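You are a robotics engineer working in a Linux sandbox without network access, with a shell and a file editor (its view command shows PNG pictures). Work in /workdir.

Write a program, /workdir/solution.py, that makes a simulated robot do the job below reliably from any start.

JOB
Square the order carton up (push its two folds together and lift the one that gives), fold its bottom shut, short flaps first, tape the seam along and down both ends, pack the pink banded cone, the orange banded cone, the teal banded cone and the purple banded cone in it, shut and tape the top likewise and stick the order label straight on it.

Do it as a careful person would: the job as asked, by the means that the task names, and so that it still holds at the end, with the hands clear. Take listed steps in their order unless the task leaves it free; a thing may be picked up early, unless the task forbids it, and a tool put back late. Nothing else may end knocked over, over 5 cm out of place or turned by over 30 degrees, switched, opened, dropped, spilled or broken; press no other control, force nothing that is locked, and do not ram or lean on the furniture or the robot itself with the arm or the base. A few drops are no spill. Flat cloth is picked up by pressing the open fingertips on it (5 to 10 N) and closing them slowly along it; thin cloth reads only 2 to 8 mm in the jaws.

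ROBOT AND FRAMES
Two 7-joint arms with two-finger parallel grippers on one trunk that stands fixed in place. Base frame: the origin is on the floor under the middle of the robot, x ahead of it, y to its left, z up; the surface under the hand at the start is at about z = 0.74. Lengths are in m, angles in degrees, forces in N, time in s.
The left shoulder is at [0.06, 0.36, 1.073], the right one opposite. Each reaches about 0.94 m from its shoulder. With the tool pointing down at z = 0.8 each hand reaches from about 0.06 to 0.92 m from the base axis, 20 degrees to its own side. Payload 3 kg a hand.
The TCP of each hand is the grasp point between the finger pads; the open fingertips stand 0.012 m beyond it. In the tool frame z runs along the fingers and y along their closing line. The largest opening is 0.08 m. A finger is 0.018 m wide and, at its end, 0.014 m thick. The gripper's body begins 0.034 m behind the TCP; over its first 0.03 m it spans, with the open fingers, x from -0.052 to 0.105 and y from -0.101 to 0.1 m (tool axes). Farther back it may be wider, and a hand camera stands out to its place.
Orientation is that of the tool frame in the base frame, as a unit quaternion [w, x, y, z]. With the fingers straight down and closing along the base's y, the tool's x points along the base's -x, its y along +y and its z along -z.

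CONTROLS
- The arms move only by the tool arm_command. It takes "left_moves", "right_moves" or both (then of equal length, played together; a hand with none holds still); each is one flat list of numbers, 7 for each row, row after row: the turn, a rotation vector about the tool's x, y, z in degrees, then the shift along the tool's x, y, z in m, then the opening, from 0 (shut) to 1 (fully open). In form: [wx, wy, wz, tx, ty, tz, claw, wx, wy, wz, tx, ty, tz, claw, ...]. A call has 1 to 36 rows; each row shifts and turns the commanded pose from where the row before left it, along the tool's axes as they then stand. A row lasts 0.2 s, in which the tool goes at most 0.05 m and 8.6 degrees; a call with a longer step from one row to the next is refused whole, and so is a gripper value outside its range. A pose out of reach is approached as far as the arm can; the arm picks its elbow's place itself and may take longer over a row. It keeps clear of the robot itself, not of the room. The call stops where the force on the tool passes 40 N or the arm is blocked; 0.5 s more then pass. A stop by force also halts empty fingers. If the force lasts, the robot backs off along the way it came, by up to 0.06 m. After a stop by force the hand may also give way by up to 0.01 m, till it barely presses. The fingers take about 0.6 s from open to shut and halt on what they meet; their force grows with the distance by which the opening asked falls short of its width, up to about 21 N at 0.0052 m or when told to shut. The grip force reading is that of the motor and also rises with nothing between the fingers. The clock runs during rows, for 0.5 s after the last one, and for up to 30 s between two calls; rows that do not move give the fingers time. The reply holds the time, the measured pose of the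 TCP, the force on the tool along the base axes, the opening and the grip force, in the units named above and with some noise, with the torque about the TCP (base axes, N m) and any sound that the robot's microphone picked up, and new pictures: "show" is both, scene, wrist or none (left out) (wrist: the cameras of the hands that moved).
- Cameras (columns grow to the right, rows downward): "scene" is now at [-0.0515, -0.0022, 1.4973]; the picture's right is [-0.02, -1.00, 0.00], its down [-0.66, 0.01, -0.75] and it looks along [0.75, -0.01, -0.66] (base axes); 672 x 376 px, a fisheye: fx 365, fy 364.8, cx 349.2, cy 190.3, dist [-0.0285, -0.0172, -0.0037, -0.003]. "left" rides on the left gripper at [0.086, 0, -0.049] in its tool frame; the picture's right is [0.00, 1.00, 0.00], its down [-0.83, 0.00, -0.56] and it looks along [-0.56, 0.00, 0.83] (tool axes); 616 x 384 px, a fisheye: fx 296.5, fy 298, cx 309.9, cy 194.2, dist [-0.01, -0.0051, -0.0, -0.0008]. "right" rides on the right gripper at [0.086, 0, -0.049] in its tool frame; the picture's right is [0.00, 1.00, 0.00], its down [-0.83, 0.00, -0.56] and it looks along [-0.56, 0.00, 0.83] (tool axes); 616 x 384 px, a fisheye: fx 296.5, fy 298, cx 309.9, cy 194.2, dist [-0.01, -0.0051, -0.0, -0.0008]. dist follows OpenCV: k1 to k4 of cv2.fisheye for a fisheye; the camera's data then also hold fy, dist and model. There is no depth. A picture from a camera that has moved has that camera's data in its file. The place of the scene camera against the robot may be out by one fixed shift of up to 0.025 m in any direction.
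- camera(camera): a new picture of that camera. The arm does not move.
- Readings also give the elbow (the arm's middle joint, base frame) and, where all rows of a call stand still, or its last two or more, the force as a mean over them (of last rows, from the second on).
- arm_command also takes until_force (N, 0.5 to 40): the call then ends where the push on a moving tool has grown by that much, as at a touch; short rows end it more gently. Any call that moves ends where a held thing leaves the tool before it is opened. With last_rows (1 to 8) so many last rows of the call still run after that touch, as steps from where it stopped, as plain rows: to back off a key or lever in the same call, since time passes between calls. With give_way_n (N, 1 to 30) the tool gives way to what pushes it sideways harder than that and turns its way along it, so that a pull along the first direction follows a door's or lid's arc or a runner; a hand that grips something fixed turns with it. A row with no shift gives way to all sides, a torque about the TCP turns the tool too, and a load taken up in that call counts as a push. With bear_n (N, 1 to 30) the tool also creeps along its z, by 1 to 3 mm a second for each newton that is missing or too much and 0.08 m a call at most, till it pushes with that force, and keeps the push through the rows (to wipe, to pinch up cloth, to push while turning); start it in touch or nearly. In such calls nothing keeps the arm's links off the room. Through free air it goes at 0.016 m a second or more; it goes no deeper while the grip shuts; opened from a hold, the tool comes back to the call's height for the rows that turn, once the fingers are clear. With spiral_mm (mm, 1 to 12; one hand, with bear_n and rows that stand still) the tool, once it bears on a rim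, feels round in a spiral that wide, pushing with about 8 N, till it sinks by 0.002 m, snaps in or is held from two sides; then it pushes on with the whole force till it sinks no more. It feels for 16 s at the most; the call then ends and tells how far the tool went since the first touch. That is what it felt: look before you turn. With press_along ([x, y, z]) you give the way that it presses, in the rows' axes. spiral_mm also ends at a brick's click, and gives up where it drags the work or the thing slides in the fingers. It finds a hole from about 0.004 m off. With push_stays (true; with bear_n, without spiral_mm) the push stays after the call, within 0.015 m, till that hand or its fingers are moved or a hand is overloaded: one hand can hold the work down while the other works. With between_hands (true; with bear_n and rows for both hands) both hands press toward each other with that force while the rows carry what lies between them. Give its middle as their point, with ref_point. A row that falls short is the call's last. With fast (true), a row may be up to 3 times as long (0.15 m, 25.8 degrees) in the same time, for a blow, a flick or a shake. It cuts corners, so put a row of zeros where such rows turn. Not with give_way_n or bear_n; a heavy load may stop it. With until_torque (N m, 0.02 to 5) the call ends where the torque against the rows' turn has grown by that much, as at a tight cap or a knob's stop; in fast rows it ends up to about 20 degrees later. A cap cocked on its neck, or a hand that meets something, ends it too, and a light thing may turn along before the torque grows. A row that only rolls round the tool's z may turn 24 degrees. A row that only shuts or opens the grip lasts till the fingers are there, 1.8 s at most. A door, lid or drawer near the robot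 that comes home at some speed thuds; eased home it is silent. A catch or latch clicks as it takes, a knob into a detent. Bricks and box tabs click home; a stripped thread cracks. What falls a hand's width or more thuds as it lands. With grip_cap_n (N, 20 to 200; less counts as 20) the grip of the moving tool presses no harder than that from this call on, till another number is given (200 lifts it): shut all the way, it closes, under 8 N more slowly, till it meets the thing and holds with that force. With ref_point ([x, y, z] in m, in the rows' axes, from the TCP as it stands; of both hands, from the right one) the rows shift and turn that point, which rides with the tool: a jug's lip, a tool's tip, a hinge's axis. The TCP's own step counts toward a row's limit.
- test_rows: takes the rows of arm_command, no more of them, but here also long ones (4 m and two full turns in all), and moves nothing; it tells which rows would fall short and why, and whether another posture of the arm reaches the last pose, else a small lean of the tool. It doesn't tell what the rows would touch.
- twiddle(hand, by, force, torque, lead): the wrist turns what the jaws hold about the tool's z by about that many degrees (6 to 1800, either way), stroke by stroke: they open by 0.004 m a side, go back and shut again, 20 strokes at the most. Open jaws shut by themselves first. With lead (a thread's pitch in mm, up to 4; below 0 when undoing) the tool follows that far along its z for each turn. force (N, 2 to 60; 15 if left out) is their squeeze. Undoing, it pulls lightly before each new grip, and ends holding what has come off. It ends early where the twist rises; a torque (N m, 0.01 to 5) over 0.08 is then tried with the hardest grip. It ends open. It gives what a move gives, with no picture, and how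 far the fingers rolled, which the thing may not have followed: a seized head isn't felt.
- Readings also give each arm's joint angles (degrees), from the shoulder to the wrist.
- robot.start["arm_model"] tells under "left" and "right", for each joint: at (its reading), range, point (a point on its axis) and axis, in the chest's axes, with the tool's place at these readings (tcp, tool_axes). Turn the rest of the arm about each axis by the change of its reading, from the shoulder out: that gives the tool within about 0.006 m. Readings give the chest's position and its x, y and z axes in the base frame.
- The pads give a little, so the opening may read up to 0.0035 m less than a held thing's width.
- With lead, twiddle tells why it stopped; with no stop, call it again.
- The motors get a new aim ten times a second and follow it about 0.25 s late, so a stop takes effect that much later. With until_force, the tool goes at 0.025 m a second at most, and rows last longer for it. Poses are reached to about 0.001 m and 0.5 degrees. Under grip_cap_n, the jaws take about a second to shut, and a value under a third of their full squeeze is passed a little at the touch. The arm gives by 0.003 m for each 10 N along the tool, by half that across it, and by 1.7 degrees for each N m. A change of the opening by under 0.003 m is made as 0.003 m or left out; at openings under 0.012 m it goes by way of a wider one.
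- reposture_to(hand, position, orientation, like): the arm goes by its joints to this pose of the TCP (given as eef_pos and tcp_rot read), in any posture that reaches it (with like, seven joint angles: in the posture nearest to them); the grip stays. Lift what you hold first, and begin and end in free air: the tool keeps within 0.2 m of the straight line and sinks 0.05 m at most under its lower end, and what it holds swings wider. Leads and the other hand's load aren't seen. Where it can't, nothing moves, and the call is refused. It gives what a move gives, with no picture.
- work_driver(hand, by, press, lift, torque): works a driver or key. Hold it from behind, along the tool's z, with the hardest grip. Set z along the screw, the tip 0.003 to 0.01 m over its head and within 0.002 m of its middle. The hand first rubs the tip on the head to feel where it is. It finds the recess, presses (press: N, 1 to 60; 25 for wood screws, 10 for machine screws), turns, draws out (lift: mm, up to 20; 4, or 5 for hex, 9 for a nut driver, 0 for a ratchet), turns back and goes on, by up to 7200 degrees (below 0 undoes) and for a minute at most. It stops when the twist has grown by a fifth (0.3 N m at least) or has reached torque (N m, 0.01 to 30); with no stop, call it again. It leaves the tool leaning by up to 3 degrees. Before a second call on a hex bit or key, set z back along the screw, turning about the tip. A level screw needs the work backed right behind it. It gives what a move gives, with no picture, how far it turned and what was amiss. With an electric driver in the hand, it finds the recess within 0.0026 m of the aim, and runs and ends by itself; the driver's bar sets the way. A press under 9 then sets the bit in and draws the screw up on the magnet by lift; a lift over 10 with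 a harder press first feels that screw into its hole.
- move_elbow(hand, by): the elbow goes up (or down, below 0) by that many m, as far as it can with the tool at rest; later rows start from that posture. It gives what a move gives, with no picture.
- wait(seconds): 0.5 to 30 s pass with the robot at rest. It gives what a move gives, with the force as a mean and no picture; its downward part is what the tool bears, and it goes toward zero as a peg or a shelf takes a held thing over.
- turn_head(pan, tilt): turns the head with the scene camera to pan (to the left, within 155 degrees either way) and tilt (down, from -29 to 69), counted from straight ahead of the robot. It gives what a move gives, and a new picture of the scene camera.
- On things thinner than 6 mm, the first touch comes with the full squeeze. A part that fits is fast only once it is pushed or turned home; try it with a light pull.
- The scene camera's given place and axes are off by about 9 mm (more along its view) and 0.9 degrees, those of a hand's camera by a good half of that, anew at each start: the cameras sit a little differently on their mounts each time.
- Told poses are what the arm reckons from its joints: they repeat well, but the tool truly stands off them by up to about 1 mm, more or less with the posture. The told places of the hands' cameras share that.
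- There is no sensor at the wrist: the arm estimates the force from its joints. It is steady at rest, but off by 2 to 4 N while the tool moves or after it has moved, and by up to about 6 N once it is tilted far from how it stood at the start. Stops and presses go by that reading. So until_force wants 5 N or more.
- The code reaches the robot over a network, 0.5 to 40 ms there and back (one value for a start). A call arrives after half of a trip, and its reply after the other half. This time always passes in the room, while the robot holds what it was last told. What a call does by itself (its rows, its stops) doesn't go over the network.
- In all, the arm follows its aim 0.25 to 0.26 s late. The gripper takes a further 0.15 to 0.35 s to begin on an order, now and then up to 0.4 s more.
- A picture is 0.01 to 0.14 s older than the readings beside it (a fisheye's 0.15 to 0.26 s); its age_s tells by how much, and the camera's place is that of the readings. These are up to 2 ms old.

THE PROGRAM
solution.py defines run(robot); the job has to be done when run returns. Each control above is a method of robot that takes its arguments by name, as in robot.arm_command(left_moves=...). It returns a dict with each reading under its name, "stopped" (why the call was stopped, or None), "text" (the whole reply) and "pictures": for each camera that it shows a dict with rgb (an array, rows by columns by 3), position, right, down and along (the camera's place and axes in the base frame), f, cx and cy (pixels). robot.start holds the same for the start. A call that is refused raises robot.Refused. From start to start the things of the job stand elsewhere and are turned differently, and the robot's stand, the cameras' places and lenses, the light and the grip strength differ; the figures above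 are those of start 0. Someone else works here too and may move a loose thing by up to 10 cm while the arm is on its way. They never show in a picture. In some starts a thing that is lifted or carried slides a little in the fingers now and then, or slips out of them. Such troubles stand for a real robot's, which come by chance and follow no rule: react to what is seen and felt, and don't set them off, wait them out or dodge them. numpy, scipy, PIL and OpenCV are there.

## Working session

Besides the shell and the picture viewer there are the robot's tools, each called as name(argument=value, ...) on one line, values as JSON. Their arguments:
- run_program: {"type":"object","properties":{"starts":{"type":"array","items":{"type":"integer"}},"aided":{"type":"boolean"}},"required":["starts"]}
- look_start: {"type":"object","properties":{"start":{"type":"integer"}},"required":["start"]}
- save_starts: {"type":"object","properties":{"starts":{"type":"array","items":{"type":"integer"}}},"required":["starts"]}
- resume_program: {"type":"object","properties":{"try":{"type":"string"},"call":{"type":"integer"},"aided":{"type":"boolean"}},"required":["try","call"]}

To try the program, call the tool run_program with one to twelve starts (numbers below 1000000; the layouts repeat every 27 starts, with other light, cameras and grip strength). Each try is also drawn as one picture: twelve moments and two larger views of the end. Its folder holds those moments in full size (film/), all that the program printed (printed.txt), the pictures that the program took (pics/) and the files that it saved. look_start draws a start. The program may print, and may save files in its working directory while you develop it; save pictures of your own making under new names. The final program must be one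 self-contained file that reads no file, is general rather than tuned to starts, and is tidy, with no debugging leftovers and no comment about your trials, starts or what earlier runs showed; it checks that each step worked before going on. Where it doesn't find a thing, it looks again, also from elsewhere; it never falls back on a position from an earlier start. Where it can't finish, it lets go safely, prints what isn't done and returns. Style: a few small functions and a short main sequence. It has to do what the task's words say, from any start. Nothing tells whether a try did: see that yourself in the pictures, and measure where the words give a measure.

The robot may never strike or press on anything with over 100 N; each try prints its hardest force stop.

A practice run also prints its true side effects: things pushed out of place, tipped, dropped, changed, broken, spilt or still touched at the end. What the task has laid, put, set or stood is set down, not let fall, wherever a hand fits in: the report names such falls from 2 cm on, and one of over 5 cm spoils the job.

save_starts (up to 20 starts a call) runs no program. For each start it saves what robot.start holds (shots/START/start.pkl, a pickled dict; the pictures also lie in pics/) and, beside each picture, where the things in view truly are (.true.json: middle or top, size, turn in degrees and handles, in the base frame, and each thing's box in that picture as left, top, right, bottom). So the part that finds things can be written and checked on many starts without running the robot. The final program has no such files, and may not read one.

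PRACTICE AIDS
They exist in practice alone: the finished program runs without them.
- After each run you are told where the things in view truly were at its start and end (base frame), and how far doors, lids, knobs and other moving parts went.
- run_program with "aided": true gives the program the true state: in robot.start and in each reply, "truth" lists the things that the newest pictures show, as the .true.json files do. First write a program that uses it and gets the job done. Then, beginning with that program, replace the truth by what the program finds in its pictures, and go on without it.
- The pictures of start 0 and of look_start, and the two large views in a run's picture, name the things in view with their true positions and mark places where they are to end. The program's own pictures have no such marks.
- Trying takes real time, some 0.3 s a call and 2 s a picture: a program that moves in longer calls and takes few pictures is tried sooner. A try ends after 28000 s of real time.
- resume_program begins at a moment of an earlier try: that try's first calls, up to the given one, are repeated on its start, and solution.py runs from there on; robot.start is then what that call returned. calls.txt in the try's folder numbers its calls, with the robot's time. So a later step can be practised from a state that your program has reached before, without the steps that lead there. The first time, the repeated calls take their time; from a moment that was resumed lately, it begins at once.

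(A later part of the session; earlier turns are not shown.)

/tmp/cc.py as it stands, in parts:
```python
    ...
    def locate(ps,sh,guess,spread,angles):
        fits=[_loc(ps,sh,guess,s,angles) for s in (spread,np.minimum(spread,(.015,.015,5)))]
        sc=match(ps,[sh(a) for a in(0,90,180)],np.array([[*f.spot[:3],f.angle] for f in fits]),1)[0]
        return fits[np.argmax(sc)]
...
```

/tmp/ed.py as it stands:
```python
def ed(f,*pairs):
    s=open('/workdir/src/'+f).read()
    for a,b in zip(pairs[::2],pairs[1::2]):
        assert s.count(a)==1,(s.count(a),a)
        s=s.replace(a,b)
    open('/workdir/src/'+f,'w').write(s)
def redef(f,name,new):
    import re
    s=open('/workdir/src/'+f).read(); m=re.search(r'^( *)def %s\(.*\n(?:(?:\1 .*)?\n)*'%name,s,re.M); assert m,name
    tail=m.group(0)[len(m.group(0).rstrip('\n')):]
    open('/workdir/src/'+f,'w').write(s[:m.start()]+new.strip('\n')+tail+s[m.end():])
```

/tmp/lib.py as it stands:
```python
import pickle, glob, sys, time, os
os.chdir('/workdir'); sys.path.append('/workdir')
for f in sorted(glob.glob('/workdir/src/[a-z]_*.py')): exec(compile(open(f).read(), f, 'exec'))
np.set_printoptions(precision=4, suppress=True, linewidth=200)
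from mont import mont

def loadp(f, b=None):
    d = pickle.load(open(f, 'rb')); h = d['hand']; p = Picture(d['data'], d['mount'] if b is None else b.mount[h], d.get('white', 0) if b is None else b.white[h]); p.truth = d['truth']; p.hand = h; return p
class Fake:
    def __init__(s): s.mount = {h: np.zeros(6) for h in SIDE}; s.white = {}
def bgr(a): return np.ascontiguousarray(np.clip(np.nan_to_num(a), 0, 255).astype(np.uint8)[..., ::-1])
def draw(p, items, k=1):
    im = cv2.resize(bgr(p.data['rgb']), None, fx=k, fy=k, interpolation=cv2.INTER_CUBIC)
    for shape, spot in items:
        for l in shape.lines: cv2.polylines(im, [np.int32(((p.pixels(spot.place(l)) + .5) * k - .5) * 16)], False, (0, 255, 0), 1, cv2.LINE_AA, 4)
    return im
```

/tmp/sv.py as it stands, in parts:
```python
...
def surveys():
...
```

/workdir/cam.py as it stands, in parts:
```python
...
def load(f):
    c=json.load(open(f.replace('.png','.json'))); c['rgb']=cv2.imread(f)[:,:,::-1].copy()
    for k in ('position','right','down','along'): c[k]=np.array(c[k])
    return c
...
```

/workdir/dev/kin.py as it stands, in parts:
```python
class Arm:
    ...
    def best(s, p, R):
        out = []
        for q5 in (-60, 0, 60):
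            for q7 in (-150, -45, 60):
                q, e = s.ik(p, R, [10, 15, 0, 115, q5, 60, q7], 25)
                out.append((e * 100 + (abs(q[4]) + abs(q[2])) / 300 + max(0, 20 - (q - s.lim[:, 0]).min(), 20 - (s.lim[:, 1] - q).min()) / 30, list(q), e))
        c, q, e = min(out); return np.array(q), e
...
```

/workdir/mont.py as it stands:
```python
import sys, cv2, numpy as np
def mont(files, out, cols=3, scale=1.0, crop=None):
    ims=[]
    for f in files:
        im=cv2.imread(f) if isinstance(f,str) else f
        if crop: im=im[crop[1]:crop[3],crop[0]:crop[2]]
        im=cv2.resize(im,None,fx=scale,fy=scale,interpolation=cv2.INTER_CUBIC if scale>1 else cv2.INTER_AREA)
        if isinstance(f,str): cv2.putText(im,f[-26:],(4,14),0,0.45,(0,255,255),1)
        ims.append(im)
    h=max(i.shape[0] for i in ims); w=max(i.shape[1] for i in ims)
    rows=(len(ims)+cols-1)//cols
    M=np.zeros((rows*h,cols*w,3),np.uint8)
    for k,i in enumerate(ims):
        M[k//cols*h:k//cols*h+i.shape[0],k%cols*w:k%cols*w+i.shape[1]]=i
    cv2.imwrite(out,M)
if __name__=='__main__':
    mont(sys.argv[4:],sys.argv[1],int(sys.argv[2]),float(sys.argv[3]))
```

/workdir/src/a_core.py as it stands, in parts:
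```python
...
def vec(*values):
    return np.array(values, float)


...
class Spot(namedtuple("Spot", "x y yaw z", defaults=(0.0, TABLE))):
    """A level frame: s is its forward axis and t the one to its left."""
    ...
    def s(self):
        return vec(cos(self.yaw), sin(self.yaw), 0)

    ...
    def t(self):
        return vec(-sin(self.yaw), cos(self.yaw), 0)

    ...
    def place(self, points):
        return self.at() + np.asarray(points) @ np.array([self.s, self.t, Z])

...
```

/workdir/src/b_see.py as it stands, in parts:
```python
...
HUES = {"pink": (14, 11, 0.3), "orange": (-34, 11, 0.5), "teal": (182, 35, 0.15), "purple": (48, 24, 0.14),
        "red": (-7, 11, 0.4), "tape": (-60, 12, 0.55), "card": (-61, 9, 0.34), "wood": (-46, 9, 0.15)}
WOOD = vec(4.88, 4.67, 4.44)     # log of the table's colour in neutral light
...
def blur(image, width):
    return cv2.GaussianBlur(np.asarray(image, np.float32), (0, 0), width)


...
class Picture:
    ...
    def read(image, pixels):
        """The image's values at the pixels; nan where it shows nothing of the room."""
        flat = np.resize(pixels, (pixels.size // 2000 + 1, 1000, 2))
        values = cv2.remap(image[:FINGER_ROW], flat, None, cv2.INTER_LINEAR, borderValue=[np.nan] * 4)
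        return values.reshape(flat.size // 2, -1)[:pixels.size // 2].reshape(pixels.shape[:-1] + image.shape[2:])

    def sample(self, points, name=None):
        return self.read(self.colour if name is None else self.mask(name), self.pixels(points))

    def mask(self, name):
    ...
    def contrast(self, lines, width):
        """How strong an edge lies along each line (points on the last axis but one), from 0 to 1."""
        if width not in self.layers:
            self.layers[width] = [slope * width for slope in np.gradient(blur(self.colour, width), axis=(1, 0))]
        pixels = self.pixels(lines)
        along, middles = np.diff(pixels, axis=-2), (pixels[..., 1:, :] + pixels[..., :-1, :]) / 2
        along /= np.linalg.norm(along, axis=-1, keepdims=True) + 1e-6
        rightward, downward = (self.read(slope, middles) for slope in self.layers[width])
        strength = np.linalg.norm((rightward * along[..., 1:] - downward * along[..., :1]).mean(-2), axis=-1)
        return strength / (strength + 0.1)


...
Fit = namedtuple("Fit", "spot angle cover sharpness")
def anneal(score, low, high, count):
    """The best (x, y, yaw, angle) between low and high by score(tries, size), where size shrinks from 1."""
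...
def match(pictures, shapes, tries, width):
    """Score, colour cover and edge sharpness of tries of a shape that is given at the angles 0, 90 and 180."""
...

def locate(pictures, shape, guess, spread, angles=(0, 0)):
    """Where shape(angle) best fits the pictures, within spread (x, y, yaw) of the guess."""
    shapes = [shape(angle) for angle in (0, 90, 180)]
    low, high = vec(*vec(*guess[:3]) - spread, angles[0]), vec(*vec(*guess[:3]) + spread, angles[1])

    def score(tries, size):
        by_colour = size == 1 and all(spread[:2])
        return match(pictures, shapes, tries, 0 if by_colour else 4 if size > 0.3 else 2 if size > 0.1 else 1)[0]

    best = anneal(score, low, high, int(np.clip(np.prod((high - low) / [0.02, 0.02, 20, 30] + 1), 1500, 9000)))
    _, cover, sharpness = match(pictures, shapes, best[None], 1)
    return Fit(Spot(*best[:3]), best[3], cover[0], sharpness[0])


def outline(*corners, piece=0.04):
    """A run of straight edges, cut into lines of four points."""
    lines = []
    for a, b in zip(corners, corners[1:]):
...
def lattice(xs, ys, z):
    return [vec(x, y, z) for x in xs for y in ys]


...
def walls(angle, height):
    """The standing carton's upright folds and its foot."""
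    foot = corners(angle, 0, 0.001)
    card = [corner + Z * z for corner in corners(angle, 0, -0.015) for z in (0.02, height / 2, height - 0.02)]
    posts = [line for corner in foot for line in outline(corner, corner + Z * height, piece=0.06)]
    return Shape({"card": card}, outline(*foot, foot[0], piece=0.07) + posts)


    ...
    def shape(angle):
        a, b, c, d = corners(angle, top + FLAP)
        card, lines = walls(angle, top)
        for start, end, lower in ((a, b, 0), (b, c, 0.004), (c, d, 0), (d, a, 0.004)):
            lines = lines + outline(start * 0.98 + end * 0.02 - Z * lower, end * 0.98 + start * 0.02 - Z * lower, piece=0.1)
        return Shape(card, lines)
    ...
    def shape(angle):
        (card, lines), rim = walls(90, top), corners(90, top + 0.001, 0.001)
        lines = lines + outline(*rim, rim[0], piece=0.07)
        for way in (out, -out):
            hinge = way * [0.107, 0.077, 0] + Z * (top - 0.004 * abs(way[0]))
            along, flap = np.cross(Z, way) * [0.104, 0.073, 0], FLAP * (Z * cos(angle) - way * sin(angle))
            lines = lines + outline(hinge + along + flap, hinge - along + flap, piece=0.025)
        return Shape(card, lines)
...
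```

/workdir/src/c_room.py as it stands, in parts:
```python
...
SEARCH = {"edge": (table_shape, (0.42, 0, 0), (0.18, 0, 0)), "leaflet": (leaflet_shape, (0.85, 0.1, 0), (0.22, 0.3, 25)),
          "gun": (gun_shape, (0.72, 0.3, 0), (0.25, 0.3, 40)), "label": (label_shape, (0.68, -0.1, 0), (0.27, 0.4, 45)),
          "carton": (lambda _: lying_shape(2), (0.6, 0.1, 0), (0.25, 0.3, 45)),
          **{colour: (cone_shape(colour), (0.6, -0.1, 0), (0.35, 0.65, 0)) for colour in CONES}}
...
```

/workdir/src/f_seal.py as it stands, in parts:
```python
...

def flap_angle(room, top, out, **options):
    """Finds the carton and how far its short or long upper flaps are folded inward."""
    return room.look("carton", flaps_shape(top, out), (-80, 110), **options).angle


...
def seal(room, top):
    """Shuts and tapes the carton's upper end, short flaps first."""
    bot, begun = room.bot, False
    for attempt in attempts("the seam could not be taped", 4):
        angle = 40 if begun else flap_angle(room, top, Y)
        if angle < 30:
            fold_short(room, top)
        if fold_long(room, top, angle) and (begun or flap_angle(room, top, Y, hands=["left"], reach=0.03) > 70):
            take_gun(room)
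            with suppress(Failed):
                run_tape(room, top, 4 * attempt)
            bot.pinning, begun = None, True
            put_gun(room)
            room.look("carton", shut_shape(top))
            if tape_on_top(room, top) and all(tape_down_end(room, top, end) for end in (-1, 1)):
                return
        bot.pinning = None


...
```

```bash
cd /workdir; python3 - <<'E'
exec(open('/tmp/ed.py').read())
ed('b_see.py','"card": (-61, 9, 0.34)','"card": (-62, 7.5, 0.27)',
'''            self.layers[width] = [slope * width for slope in np.gradient(blur(self.colour, width), axis=(1, 0))]''',
'''            image = np.dstack([self.colour, 0.4 * self.mask("card")])
            self.layers[width] = [slope * width for slope in np.gradient(blur(image, width), axis=(1, 0))]''')
redef('b_see.py','locate','''def locate(pictures, shape, guess, spread, angles=(0, 0)):
    """Where shape(angle) best fits the pictures, within spread (x, y, yaw) of the guess."""
    shapes, guess = [shape(angle) for angle in (0, 90, 180)], vec(*guess[:3])

    def search(reach, coarse):
        def score(tries, size):
            size *= coarse
            by_colour = size == 1 and all(spread[:2])
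            return match(pictures, shapes, tries, 0 if by_colour else 4 if size > 0.3 else 2 if size > 0.1 else 1)[0]

        low, high = vec(*guess - reach, angles[0]), vec(*guess + reach, angles[1])
        return anneal(score, low, high, int(np.clip(np.prod((high - low) / [0.02, 0.02, 20, 30] + 1), 1500, 9000)))

    found = np.array([search(spread, 1), search(np.minimum(spread, (0.015, 0.015, 5)), 0.2)])
    _, cover, sharpness, *best = max(np.column_stack([*match(pictures, shapes, found, 1), found]).tolist())
    return Fit(Spot(*best[:3]), best[3], cover, sharpness)
''')
ed('f_seal.py','''def flap_angle(room, top, out, **options):''','''def flap_angle(room, top, out, least=-80, **options):''','(-80, 110), **options','(least, 110), **options',
'flap_angle(room, top, Y, hands=["left"], reach=0.03)','flap_angle(room, top, Y, 35, hands=["left"], reach=0.03)')
E
time python3 /tmp/cc.py x 2>&1 | grep -v Warn
```

```text
  BAD 082_start120/f045 0.197 short  90 [-2.85  2.72 -1.61 -9.37  0.43  0.98  0.49]
  BAD 082_start120/f047 0.197 short  90 [-2.81  3.11 -1.8  -9.17  0.45  0.97  0.51]
  BAD 088_start189/f071 0.123 long pin 90 [  2.42   1.88   0.42 -45.32   0.39   0.96   0.5 ]
0.123 long  -45 n 43 med [ 0.3 -0.1 -0.6 -0.2] max [3.3 2.3 1.4 1.7] sharp 0.52 0.57 cover 0.67 t 0.5
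0.123 long  0 n 33 med [-0.7 -0.1 -0.3 -0.2] max [6.5 3.1 1.3 1.6] sharp 0.43 0.48 cover 0.58 t 0.5
0.123 long  45 n 1 med [-1.8  0.9 -0.4  0.2] max [1.8 0.9 0.4 0.2] sharp 0.55 0.55 cover 1.00 t 0.5
0.123 long pin 90 n 19 med [ 0.3  0.5 -0.4 -2. ] max [ 2.5  2.9  0.9 45.3] sharp 0.39 0.48 cover 0.79 t 0.5
0.123 short  -45 n 23 med [ 0.7  0.  -1.4 -1.1] max [2.1 3.1 2.3 1.8] sharp 0.53 0.55 cover 0.65 t 0.5
0.123 short  45 n 3 med [-2.9  0.3 -0.4  1.4] max [3.1 0.5 0.5 1.7] sharp 0.58 0.58 cover 0.78 t 0.5
0.123 short  90 n 18 med [-0.   2.8 -2.2  2. ] max [1.3 4.7 3.2 7.7] sharp 0.53 0.54 cover 0.99 t 0.5
0.123 shut  0 n 44 med [-1.2 -0.1 -0.7  0. ] max [2.8 2.2 1.4 0. ] sharp 0.47 0.51 cover 0.74 t 0.4
0.197 long  0 n 79 med [ 0.7 -1.4 -0.3  0.2] max [5.1 5.  2.1 1.7] sharp 0.39 0.42 cover 0.61 t 0.6
0.197 long pin 90 n 26 med [-2.2 -0.8 -0.1 -0.6] max [5.1 2.6 1.1 1.6] sharp 0.39 0.44 cover 0.86 t 0.6
0.197 short  0 n 27 med [ 0.5 -1.3  0.1 -0.7] max [1.4 3.6 2.3 2. ] sharp 0.39 0.45 cover 0.51 t 0.5
0.197 short  90 n 56 med [ 0.   1.4 -2.3 -1.4] max [3.5 6.  3.5 9.4] sharp 0.39 0.44 cover 0.60 t 0.5
0.197 shut  0 n 68 med [-1.4 -0.2  0.1  0. ] max [3.8 2.  1.3 0. ] sharp 0.44 0.47 cover 0.76 t 0.5
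real	1m53.164s
user	3m35.191s
sys	0m8.614s
```

```bash
cd /workdir; cat /tmp/sv.py; cat > /tmp/cd.py <<'E'
exec(open('/tmp/lib.py').read())
C=[c for c in pickle.load(open('/tmp/ca.pkl','rb')) if c['f']>'082' and c['k'][3]<=0 and c['k'][1]!='shut'][::2]
S=[(-61,9,.34),(-62,7.5,.27),(-62,9,.27),(-62,9,.3),(-62,8,.3),(-62,10,.3),(-62,9,.32)]; R=[]
for c in C:
    ps=[loadp(f) for f in c['ps']]; s=Spot(*c['tr']); P=s.place(walls(90,c['top']).patches['card']); W=s.place(lattice(np.linspace(-.03,.1,9),(-.35,-.3,-.25,.22),0)); r=[]
    for h in S:
        HUES['card']=h
        for p in ps: p.layers={}
        r.append([np.nanmean([p.sample(Q,'card') for p in ps]) for Q in(P,W)])
    R.append(r)
R=np.array(R)
for i,h in enumerate(S): print(h,'card',np.round(np.percentile(R[:,i,0],[0,5,50]),2),'wood',np.round(np.percentile(R[:,i,1],[50,95,100]),2),'diff',np.round(np.percentile(R[:,i,0]-R[:,i,1],[0,5,50]),2))
E
python3 /tmp/cd.py 2>&1 | grep -v Warn
```

```text
exec(open('/tmp/lib.py').read())
import warnings; warnings.simplefilter('ignore')
def surveys():
    seen=set()
    for run in sorted(glob.glob('runs/0[3-9]*')+glob.glob('runs/1*'),reverse=True):
        st=run.split('start')[1]; al=sorted(glob.glob(run+'/p0*')); fs=[f for f in al if 'survey' in f]
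        if st in seen or len(fs)<6 or 'p001' not in fs[0]: continue
        cal={}
        for f in al[6:]:
            d=pickle.load(open(f,'rb')); cal.setdefault(d['hand'],(d['mount'],d.get('white',0)))
            if len(cal)==2: break
        if len(cal)<2 or np.ndim(cal['left'][1])==0: continue
        seen.add(st)
        for k in range(0,len(fs),6):
            shots=[pickle.load(open(f,'rb')) for f in fs[k:k+6]]; T={}
            for d in shots: T.update(d['truth'])
            if T and 'find_all' in fs[k] or k==0: yield st,[Picture(d['data'],*cal[d['hand']]) for d in shots],T
(-61, 9, 0.34) card [0.59 0.65 0.91] wood [0.46 0.51 0.53] diff [0.22 0.37 0.46]
(-62, 7.5, 0.27) card [0.55 0.65 0.84] wood [0.4  0.5  0.51] diff [0.19 0.25 0.43]
(-62, 9, 0.27) card [0.64 0.77 0.95] wood [0.47 0.52 0.54] diff [0.14 0.32 0.46]
(-62, 9, 0.3) card [0.64 0.77 0.94] wood [0.47 0.52 0.53] diff [0.15 0.32 0.46]
(-62, 8, 0.3) card [0.58 0.72 0.88] wood [0.42 0.5  0.52] diff [0.17 0.29 0.45]
(-62, 10, 0.3) card [0.74 0.87 0.96] wood [0.5  0.54 0.56] diff [0.2  0.35 0.46]
(-62, 9, 0.32) card [0.64 0.77 0.93] wood [0.45 0.51 0.52] diff [0.17 0.32 0.46]
```

```bash
cd /workdir; sed -i 's/"card": (-62, 7.5, 0.27)/"card": (-62, 9, 0.3)/' src/b_see.py; cat > /tmp/sw.py <<'E'
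import os; os.environ['OMP_NUM_THREADS']=os.environ['OPENBLAS_NUM_THREADS']='1'
exec(open('/tmp/sv.py').read()); cv2.setNumThreads(1)
import multiprocessing
_n=__name__; __name__='x'; exec(open('/tmp/p1.py').read()); __name__=_n
S=list(surveys()); names=sys.argv[1:] or list(SEARCH)
def one(i):
    st,ps,T=S[i]; out={}
    for n in names:
        f=locate(ps,*SEARCH[n]); t=R[str(int(st)%27)][n]
        out[n]=[np.hypot(f.spot.x-t[0],f.spot.y-t[1])*1000,abs(f.spot.yaw-t[2]),f.cover,f.sharpness]
    for p in ps: p.layers={}
    return out
with multiprocessing.Pool(2) as P: O=P.map(one,range(len(S)),1)
print(len(S))
for n in names:
    v=np.array([o[n] for o in O]); print(n,'err med %.1f max %.1f yaw %.1f cover %.2f sharp %.2f'%(np.median(v[:,0]),v[:,0].max(),v[:,1].max(),v[:,2].min(),v[:,3].min()),[(S[i][0],np.round(v[i],2).tolist()) for i in range(len(S)) if v[i,0]>12 or v[i,2]<.5 or v[i,3]<.3])
E
time python3 /tmp/sw.py 2>&1 | cut -c1-400
```

```text
36
edge err med 1.1 max 51.4 yaw 0.0 cover 0.64 sharp 0.67 [('203', [50.76, 0.0, 0.92, 0.79]), ('190', [51.43, 0.0, 0.89, 0.79]), ('189', [51.17, 0.0, 0.93, 0.78]), ('105', [48.32, 0.0, 0.72, 0.79]), ('101', [49.42, 0.0, 0.85, 0.76]), ('102', [51.17, 0.0, 0.94, 0.78]), ('0', [49.92, 0.0, 0.93, 0.77])]
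leaflet err med 4.4 max 26.5 yaw 4.7 cover 0.74 sharp 0.66 [('198', [26.47, 0.03, 0.96, 0.82]), ('177', [25.46, 4.67, 0.91, 0.75]), ('150', [25.36, 4.48, 0.95, 0.76]), ('119', [18.44, 0.92, 0.9, 0.74]), ('123', [24.54, 4.63, 0.88, 0.74]), ('105', [12.56, 0.54, 0.81, 0.72])]
gun err med 5.7 max 13.1 yaw 4.8 cover 0.84 sharp 0.64 [('198', [12.65, 4.81, 0.98, 0.66]), ('142', [12.88, 2.35, 0.92, 0.66]), ('119', [13.06, 1.92, 0.9, 0.66]), ('115', [12.11, 2.23, 0.93, 0.64]), ('105', [12.25, 0.2, 0.88, 0.68])]
label err med 1.2 max 2.7 yaw 1.8 cover 0.95 sharp 0.76 []
carton err med 1.3 max 3.7 yaw 0.6 cover 0.95 sharp 0.59 []
pink err med 1.5 max 4.0 yaw 0.0 cover 0.67 sharp 0.61 []
orange err med 1.5 max 4.1 yaw 0.0 cover 0.62 sharp 0.56 []
teal err med 0.9 max 3.2 yaw 0.0 cover 0.71 sharp 0.58 []
purple err med 1.5 max 23.0 yaw 0.0 cover 0.42 sharp 0.46 [('193', [23.01, 0.0, 0.42, 0.46])]
real	1m41.070s
user	3m14.722s
sys	0m3.097s
```

```bash
cd /workdir; time python3 /tmp/cc.py x 2>&1 | grep -v Warn
```

```text
  BAD 082_start120/f043 0.197 short  90 [-3.39  2.89 -1.32 -9.23  0.42  1.    0.55]
  BAD 088_start189/f071 0.123 long pin 90 [  2.42   1.8    0.57 -45.51   0.39   0.96   0.52]
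0.123 long  -45 n 43 med [ 0.6 -0.1 -0.7 -0.2] max [2.9 2.3 1.3 1.7] sharp 0.52 0.57 cover 0.82 t 0.5
0.123 long  0 n 33 med [-0.3  0.1 -0.4 -0.4] max [5.5 3.  1.8 2. ] sharp 0.42 0.48 cover 0.72 t 0.5
0.123 long  45 n 1 med [-2.3  1.  -0.5  0.2] max [2.3 1.  0.5 0.2] sharp 0.55 0.55 cover 1.00 t 0.6
0.123 long pin 90 n 19 med [ 0.3  0.6 -0.4 -2.2] max [ 2.8  2.8  0.9 45.5] sharp 0.39 0.48 cover 0.85 t 0.5
0.123 short  -45 n 23 med [ 0.8  0.3 -1.3 -1.1] max [2.1 2.6 2.1 2. ] sharp 0.53 0.55 cover 0.79 t 0.5
0.123 short  45 n 3 med [-3.  -0.3 -0.5  1.7] max [3.  0.5 0.6 1.8] sharp 0.58 0.58 cover 0.93 t 0.5
0.123 short  90 n 18 med [ 0.   2.6 -2.2  2. ] max [1.3 4.7 3.1 7.7] sharp 0.53 0.54 cover 0.98 t 0.5
0.123 shut  0 n 44 med [-1.2 -0.1 -0.8  0. ] max [2.8 2.4 1.3 0. ] sharp 0.47 0.51 cover 0.80 t 0.4
0.197 long  0 n 79 med [ 1.  -1.4 -0.1  0.3] max [5.1 4.7 2.3 2. ] sharp 0.39 0.42 cover 0.75 t 0.6
0.197 long pin 90 n 26 med [-2.  -0.8 -0.2 -0.8] max [4.8 2.5 1.6 1.9] sharp 0.39 0.44 cover 0.94 t 0.6
0.197 short  0 n 27 med [ 0.6 -0.9  0.1 -0.6] max [2.2 3.7 2.3 1.9] sharp 0.39 0.45 cover 0.64 t 0.5
0.197 short  90 n 56 med [ 0.1  1.2 -2.2 -1. ] max [3.4 6.3 3.4 9.2] sharp 0.39 0.44 cover 0.75 t 0.5
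0.197 shut  0 n 68 med [-1.4 -0.2  0.1  0. ] max [4.  2.1 1.2 0. ] sharp 0.44 0.47 cover 0.83 t 0.5
real	1m56.472s
user	3m40.489s
sys	0m8.935s
```

```bash
cd /workdir; cat mk.sh; ./mk.sh src/[a-z]_*.py src/dbg.py src/t1.py; wc -l src/*.py solution.py; cat src/t1.py src/dbg.py src/g_main.py
```

```text
#!/bin/bash
cd /workdir; cat "$@" > solution.py; python3 -m py_compile solution.py
   283 src/a_core.py
   308 src/b_see.py
   163 src/c_room.py
   167 src/d_paths.py
    90 src/dbg.py
   265 src/e_steps.py
   260 src/f_seal.py
    49 src/g_main.py
     3 src/t1.py
  1588 solution.py
  3176 total
KEYS = 'find bench open stand square short bottom flip splay pack top label'.split()
STEPS = [(k, f) for k, (_, f) in zip(KEYS, STEPS)] + [('end', let_go)]
def run(robot): dev_run(robot, STEPS)

# ---- debugging
import pickle, sys, time, os, traceback
np.set_printoptions(precision=4, suppress=True, linewidth=220)
TRUTH = {}; SEEN = {}; LOG = open('log.txt', 'w'); NPIC = [0]; NCALL = [0]
def log(*a): print(*a, file=LOG, flush=True)
def where(k=2):
    f = sys._getframe(k); names = []
    while f and f.f_code.co_name != 'run':
        if f.f_code.co_name not in ('call', 'dcall', 'move', 'shift', 'dmove', '<lambda>', '<listcomp>', '<dictcomp>', 'dev_run', 'dlocate', 'dplan', 'grip', '<genexpr>'): names.append(f.f_code.co_name)
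        f = f.f_back
    return '/'.join(names[::-1][-2:])
_move, _call, _picture, _locate, _plan = Bot.move, Bot.call, Bot.picture, locate, Room.plan
fmt = lambda s: '%.0f,%.0f,%.1f' % (s[0] * 1000, s[1] * 1000, s[2])
def note(rep):
    for t in rep.get('truth') or []:
        if isinstance(t, dict): TRUTH[t['name']] = t
def dcall(self, control, **a):
    NCALL[0] += 1
    try: r = _call(self, control, **a)
    except Exception as e: log('REFUSED', where(), control, str(e)[:150]); raise
    for l in self.reply['text'].split('\n'):
        if 'out of reach' in l: log('  SHORT', where(), l[:6], l[l.find('row'):][:110])
    if control == 'reposture_to' and (self.reply['stopped'] or np.abs(np.subtract(a['like'], self.reply[a['hand'] + '_joint angles'])).max() > 25):
        log('  swing', a['hand'], np.round(a['like']), 'got', np.round(self.reply[a['hand'] + '_joint angles']), self.reply['stopped'] or '')
    return r
def dmove(self, paths, *a, **k):
    r = _move(self, paths, *a, **k); rep = self.reply; w = where(); s = '[%d %.0f] %s' % (NCALL[0], rep['clock'], w); bad = not r
    for h, path in paths.items():
        q, Q = path[-1] if isinstance(path, list) else path; p, R = self.pose(h)
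        ang = np.degrees(np.linalg.norm(Rotation.from_matrix(R.T @ Q).as_rotvec()))
        s += ' | %s %s e%s a%.0f F%s o%.0f' % (h[0], ','.join('%.0f' % v for v in p * 1000), ','.join('%.0f' % v for v in (p - q) * 1000), ang, ','.join('%.0f' % v for v in self.force(h)), self.opening(h) * 1000)
        if ('run_tape' in w or 'roll' in w) and h == 'left': s += ' T%.2f O%.1f' % (vec(*rep['left_torque']) @ R[:, 2], self.opening(h) * 1000)
        if ang > 4 or np.linalg.norm(p - q) > .015: s += ' !q' + ','.join('%.0f' % v for v in rep[h + '_joint angles']); bad = True
    heard = [l[:60] for l in rep['text'].split('\n') if l.startswith('heard')]
    if bad or heard or not ('fly' in w or 'clear' in w.split('/')[-1:] or 'survey' in w): log(s.replace('-0,', '0,').replace('-0 ', '0 '), ('STOP ' + rep['stopped'][:70]) if rep['stopped'] else '', *heard)
    return r
def dpicture(self, hand):
    self.call('wait', seconds=0.5); NCALL[0] += 1
    rep = self.robot.camera(camera=hand); data = rep['pictures'][hand]; TRUTH.clear(); note(rep); NPIC[0] += 1
    for n, t in TRUTH.items():
        if n in ('order label', 'label feeder', 'red tape gun') or 'banded cone' in n:
            v = vec(*t['centre'], t.get('yaw', 0) / 1000 * ('cone' not in n), t.get('tilt', 0) / 1000) * 1000
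            if n in SEEN and np.abs(v - SEEN[n]).max() > 4 and not (n == 'red tape gun' and self.opening('left') < .03): log('  MOVED', where(), n, np.round(SEEN[n]), np.round(v))
            if not (n == 'red tape gun' and self.opening('left') < .03): SEEN[n] = v
    pickle.dump(dict(data=data, mount=self.mount[hand], white=self.white[hand], truth=dict(TRUTH), hand=hand), open('p%03d_%s_%s.pkl' % (NPIC[0], where().replace('/', '.'), hand), 'wb'))
    p = Picture(data, self.mount[hand], self.white[hand]); p.truth = dict(TRUTH); p.n = NPIC[0]; return p
def true_carton(T):
    P = {k: np.array(t['centre'] if 'wall' in n else t['pivot']) for k in ('left', 'right', 'front', 'back') for n, t in T.items() if n.startswith('order carton ' + k) and ('flap' in n or 'centre' in t)}
    A = [unit(t['axis']) for n, t in T.items() if 'flap' in n and n.split()[2] in ('front', 'back')]
    C = [(P[a] + P[b]) / 2 for a, b in (('left', 'right'), ('front', 'back')) if a in P and b in P]
    return fmt([*C[-1][:2], (np.degrees(np.arctan2(A[0][1], A[0][0])) + 60) % 180 - 60]) if C and A else '?'
def dlocate(pictures, shape, guess, spread, angles=(0, 0)):
    f = _locate(pictures, shape, guess, spread, angles); T = {}
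    for p in pictures: T.update(getattr(p, 'truth', {}))
    w = where(); c = 'carton' if any('card' == k for k in shape(0).patches) else ''
    log('  fit', w, [getattr(p, 'n', 0) for p in pictures if hasattr(p, 'n')], *shape(0).patches, fmt(f.spot), 'a%.0f c%.2f s%.2f' % f[1:], 'guess', fmt(guess), *(['true', true_carton(T), ' '.join('%s=%.0f' % (''.join(x[0] for x in n[13:].split()), t['now']) for n, t in sorted(T.items()) if 'now' in t and abs(t['now']) > 1.5)] if c and T else []))
    if hasattr(pictures[0], 'n'): pickle.dump(dict(pics=[p.n for p in pictures], lines=[f.spot.place(l) for l in shape(f.angle).lines], fit=(tuple(f.spot), *f[1:]), guess=tuple(guess), spread=spread, angles=angles, shape=(shape.__qualname__.split('.')[0], {k: c.cell_contents for k, c in zip(shape.__code__.co_freevars, shape.__closure__ or ()) if k in ('top', 'out')})), open('f%03d.pkl' % pictures[-1].n, 'wb'))
    return f
def dplan(self, *a):
    s, c = _plan(self, *a); log('  plan', where(), fmt(s), 'cost %.2f here %.2f' % (c(s), c(self.spots['carton']))); return s, c
Bot.move, Bot.call, Bot.picture, locate, Room.plan = dmove, dcall, dpicture, dlocate, dplan
_slip = gun_slip
def gun_slip(bot):
    r = _slip(bot); log('  slip %.1f mm %.1f deg grip %.1f' % (r['slide'] * 1000, r['droop'], bot.reply['left_finger_force'])); return r
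_taped = taped
def taped(room, pictures, points):
    r = _taped(room, pictures, points); P = room.spots['carton'].place(points + Y * .006)
    log('  taped', where(), [p.n for p in pictures], r, ''.join('%d' % min(9, v * 10) for v in np.nan_to_num([p.sample(P, 'tape') for p in pictures]).max(0)))
    pickle.dump((pictures[0].n, tuple(room.spots['carton']), points), open('tape%03d.pkl' % pictures[0].n, 'wb')); return r
_attempts = attempts; ONCE = []
def attempts(what, count=3):
    for k in _attempts(what, count):
        if k > ('could not be slid' in what or 'would not stay' in what or 'brought' in what): log('AGAIN', what)
        if k and any(w in what for w in ONCE): raise Failed('debug stop')
        yield k
def dev_run(robot, steps, resume=None):
    """steps: list of (name, fn(room)); resume: (run folder, step name)"""
    if resume:
        st = pickle.load(open('/workdir/runs/%s/st_%s.pkl' % resume, 'rb')); start = dict(robot.start)
        robot.start.update({k: v for k, v in pickle.load(open('/workdir/shots/0/start.pkl', 'rb')).items() if k not in start})
    bot = Bot(robot); room = Room(bot)
    if resume:
        bot.aim, bot.claw, bot.mount, bot.white, NCALL[0], NPIC[0] = st['bot']; room.spots = {k: Spot(*v) for k, v in st['spots'].items()}; room.__dict__.update(st['more'])
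        steps = steps[[n for n, _ in steps].index(resume[1]):]
    for name, fn in steps:
        pickle.dump(dict(bot=(bot.aim, bot.claw, bot.mount, bot.white, NCALL[0], NPIC[0]), spots={k: tuple(v) for k, v in room.spots.items()}, more={k: v for k, v in room.__dict__.items() if k in ('angle',)}), open('st_%s.pkl' % name, 'wb'))
        log('=====', name, 'after call', NCALL[0])
        try: fn(room)
        except Exception as e: log(traceback.format_exc()[-500:]); print('FAILED', name, repr(e)[:100]); return


# ---------------------------------------------------------------- the job

def begin_bottom(room):
    """The short flaps keep the carton square while it is taken to where it can be taped."""
    fold_short(room, INVERTED)
    bring(room, sealing(INVERTED), INVERTED, shut=False)


def pack_all(room):
    for colour, place in zip(CONES, PLACES):
        pack(room, colour, place)


def let_go(room):
    """Lays the gun down if it is in the hand, opens both hands and takes them up."""
    bot = room.bot
    bot.pinning = None
    with suppress(Failed):
        if bot.claw["left"] == 0 and bot.opening("left") > 0.018:
            put_gun(room)
    bot.shift(dict.fromkeys(SIDE, 0 * Z), claw=0.6)
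    bot.clear()


STEPS = (("find the things", Room.find_all),
         ("stand the cones aside", clear_bench),
         ("open the carton out", open_out),
         ("stand it up", stand_up),
         ("square it", square_up),
         ("fold the short bottom flaps", begin_bottom),
         ("shut and tape the bottom", lambda room: seal(room, INVERTED)),
         ("turn the carton over", turn_over),
         ("open its top wide", splay),
         ("pack the cones", pack_all),
         ("shut and tape the top", lambda room: seal(room, UPRIGHT)),
         ("stick the label on", stick_label))


def run(robot):
    room = Room(Bot(robot))
    for number, (_, step) in enumerate(STEPS):
        try:
            step(room)
        except (Failed, robot.Refused) as trouble:
            print("Stopped: %s. Not done: %s." % (trouble, ", ".join(name for name, _ in STEPS[number:])))
            break
    let_go(room)
```

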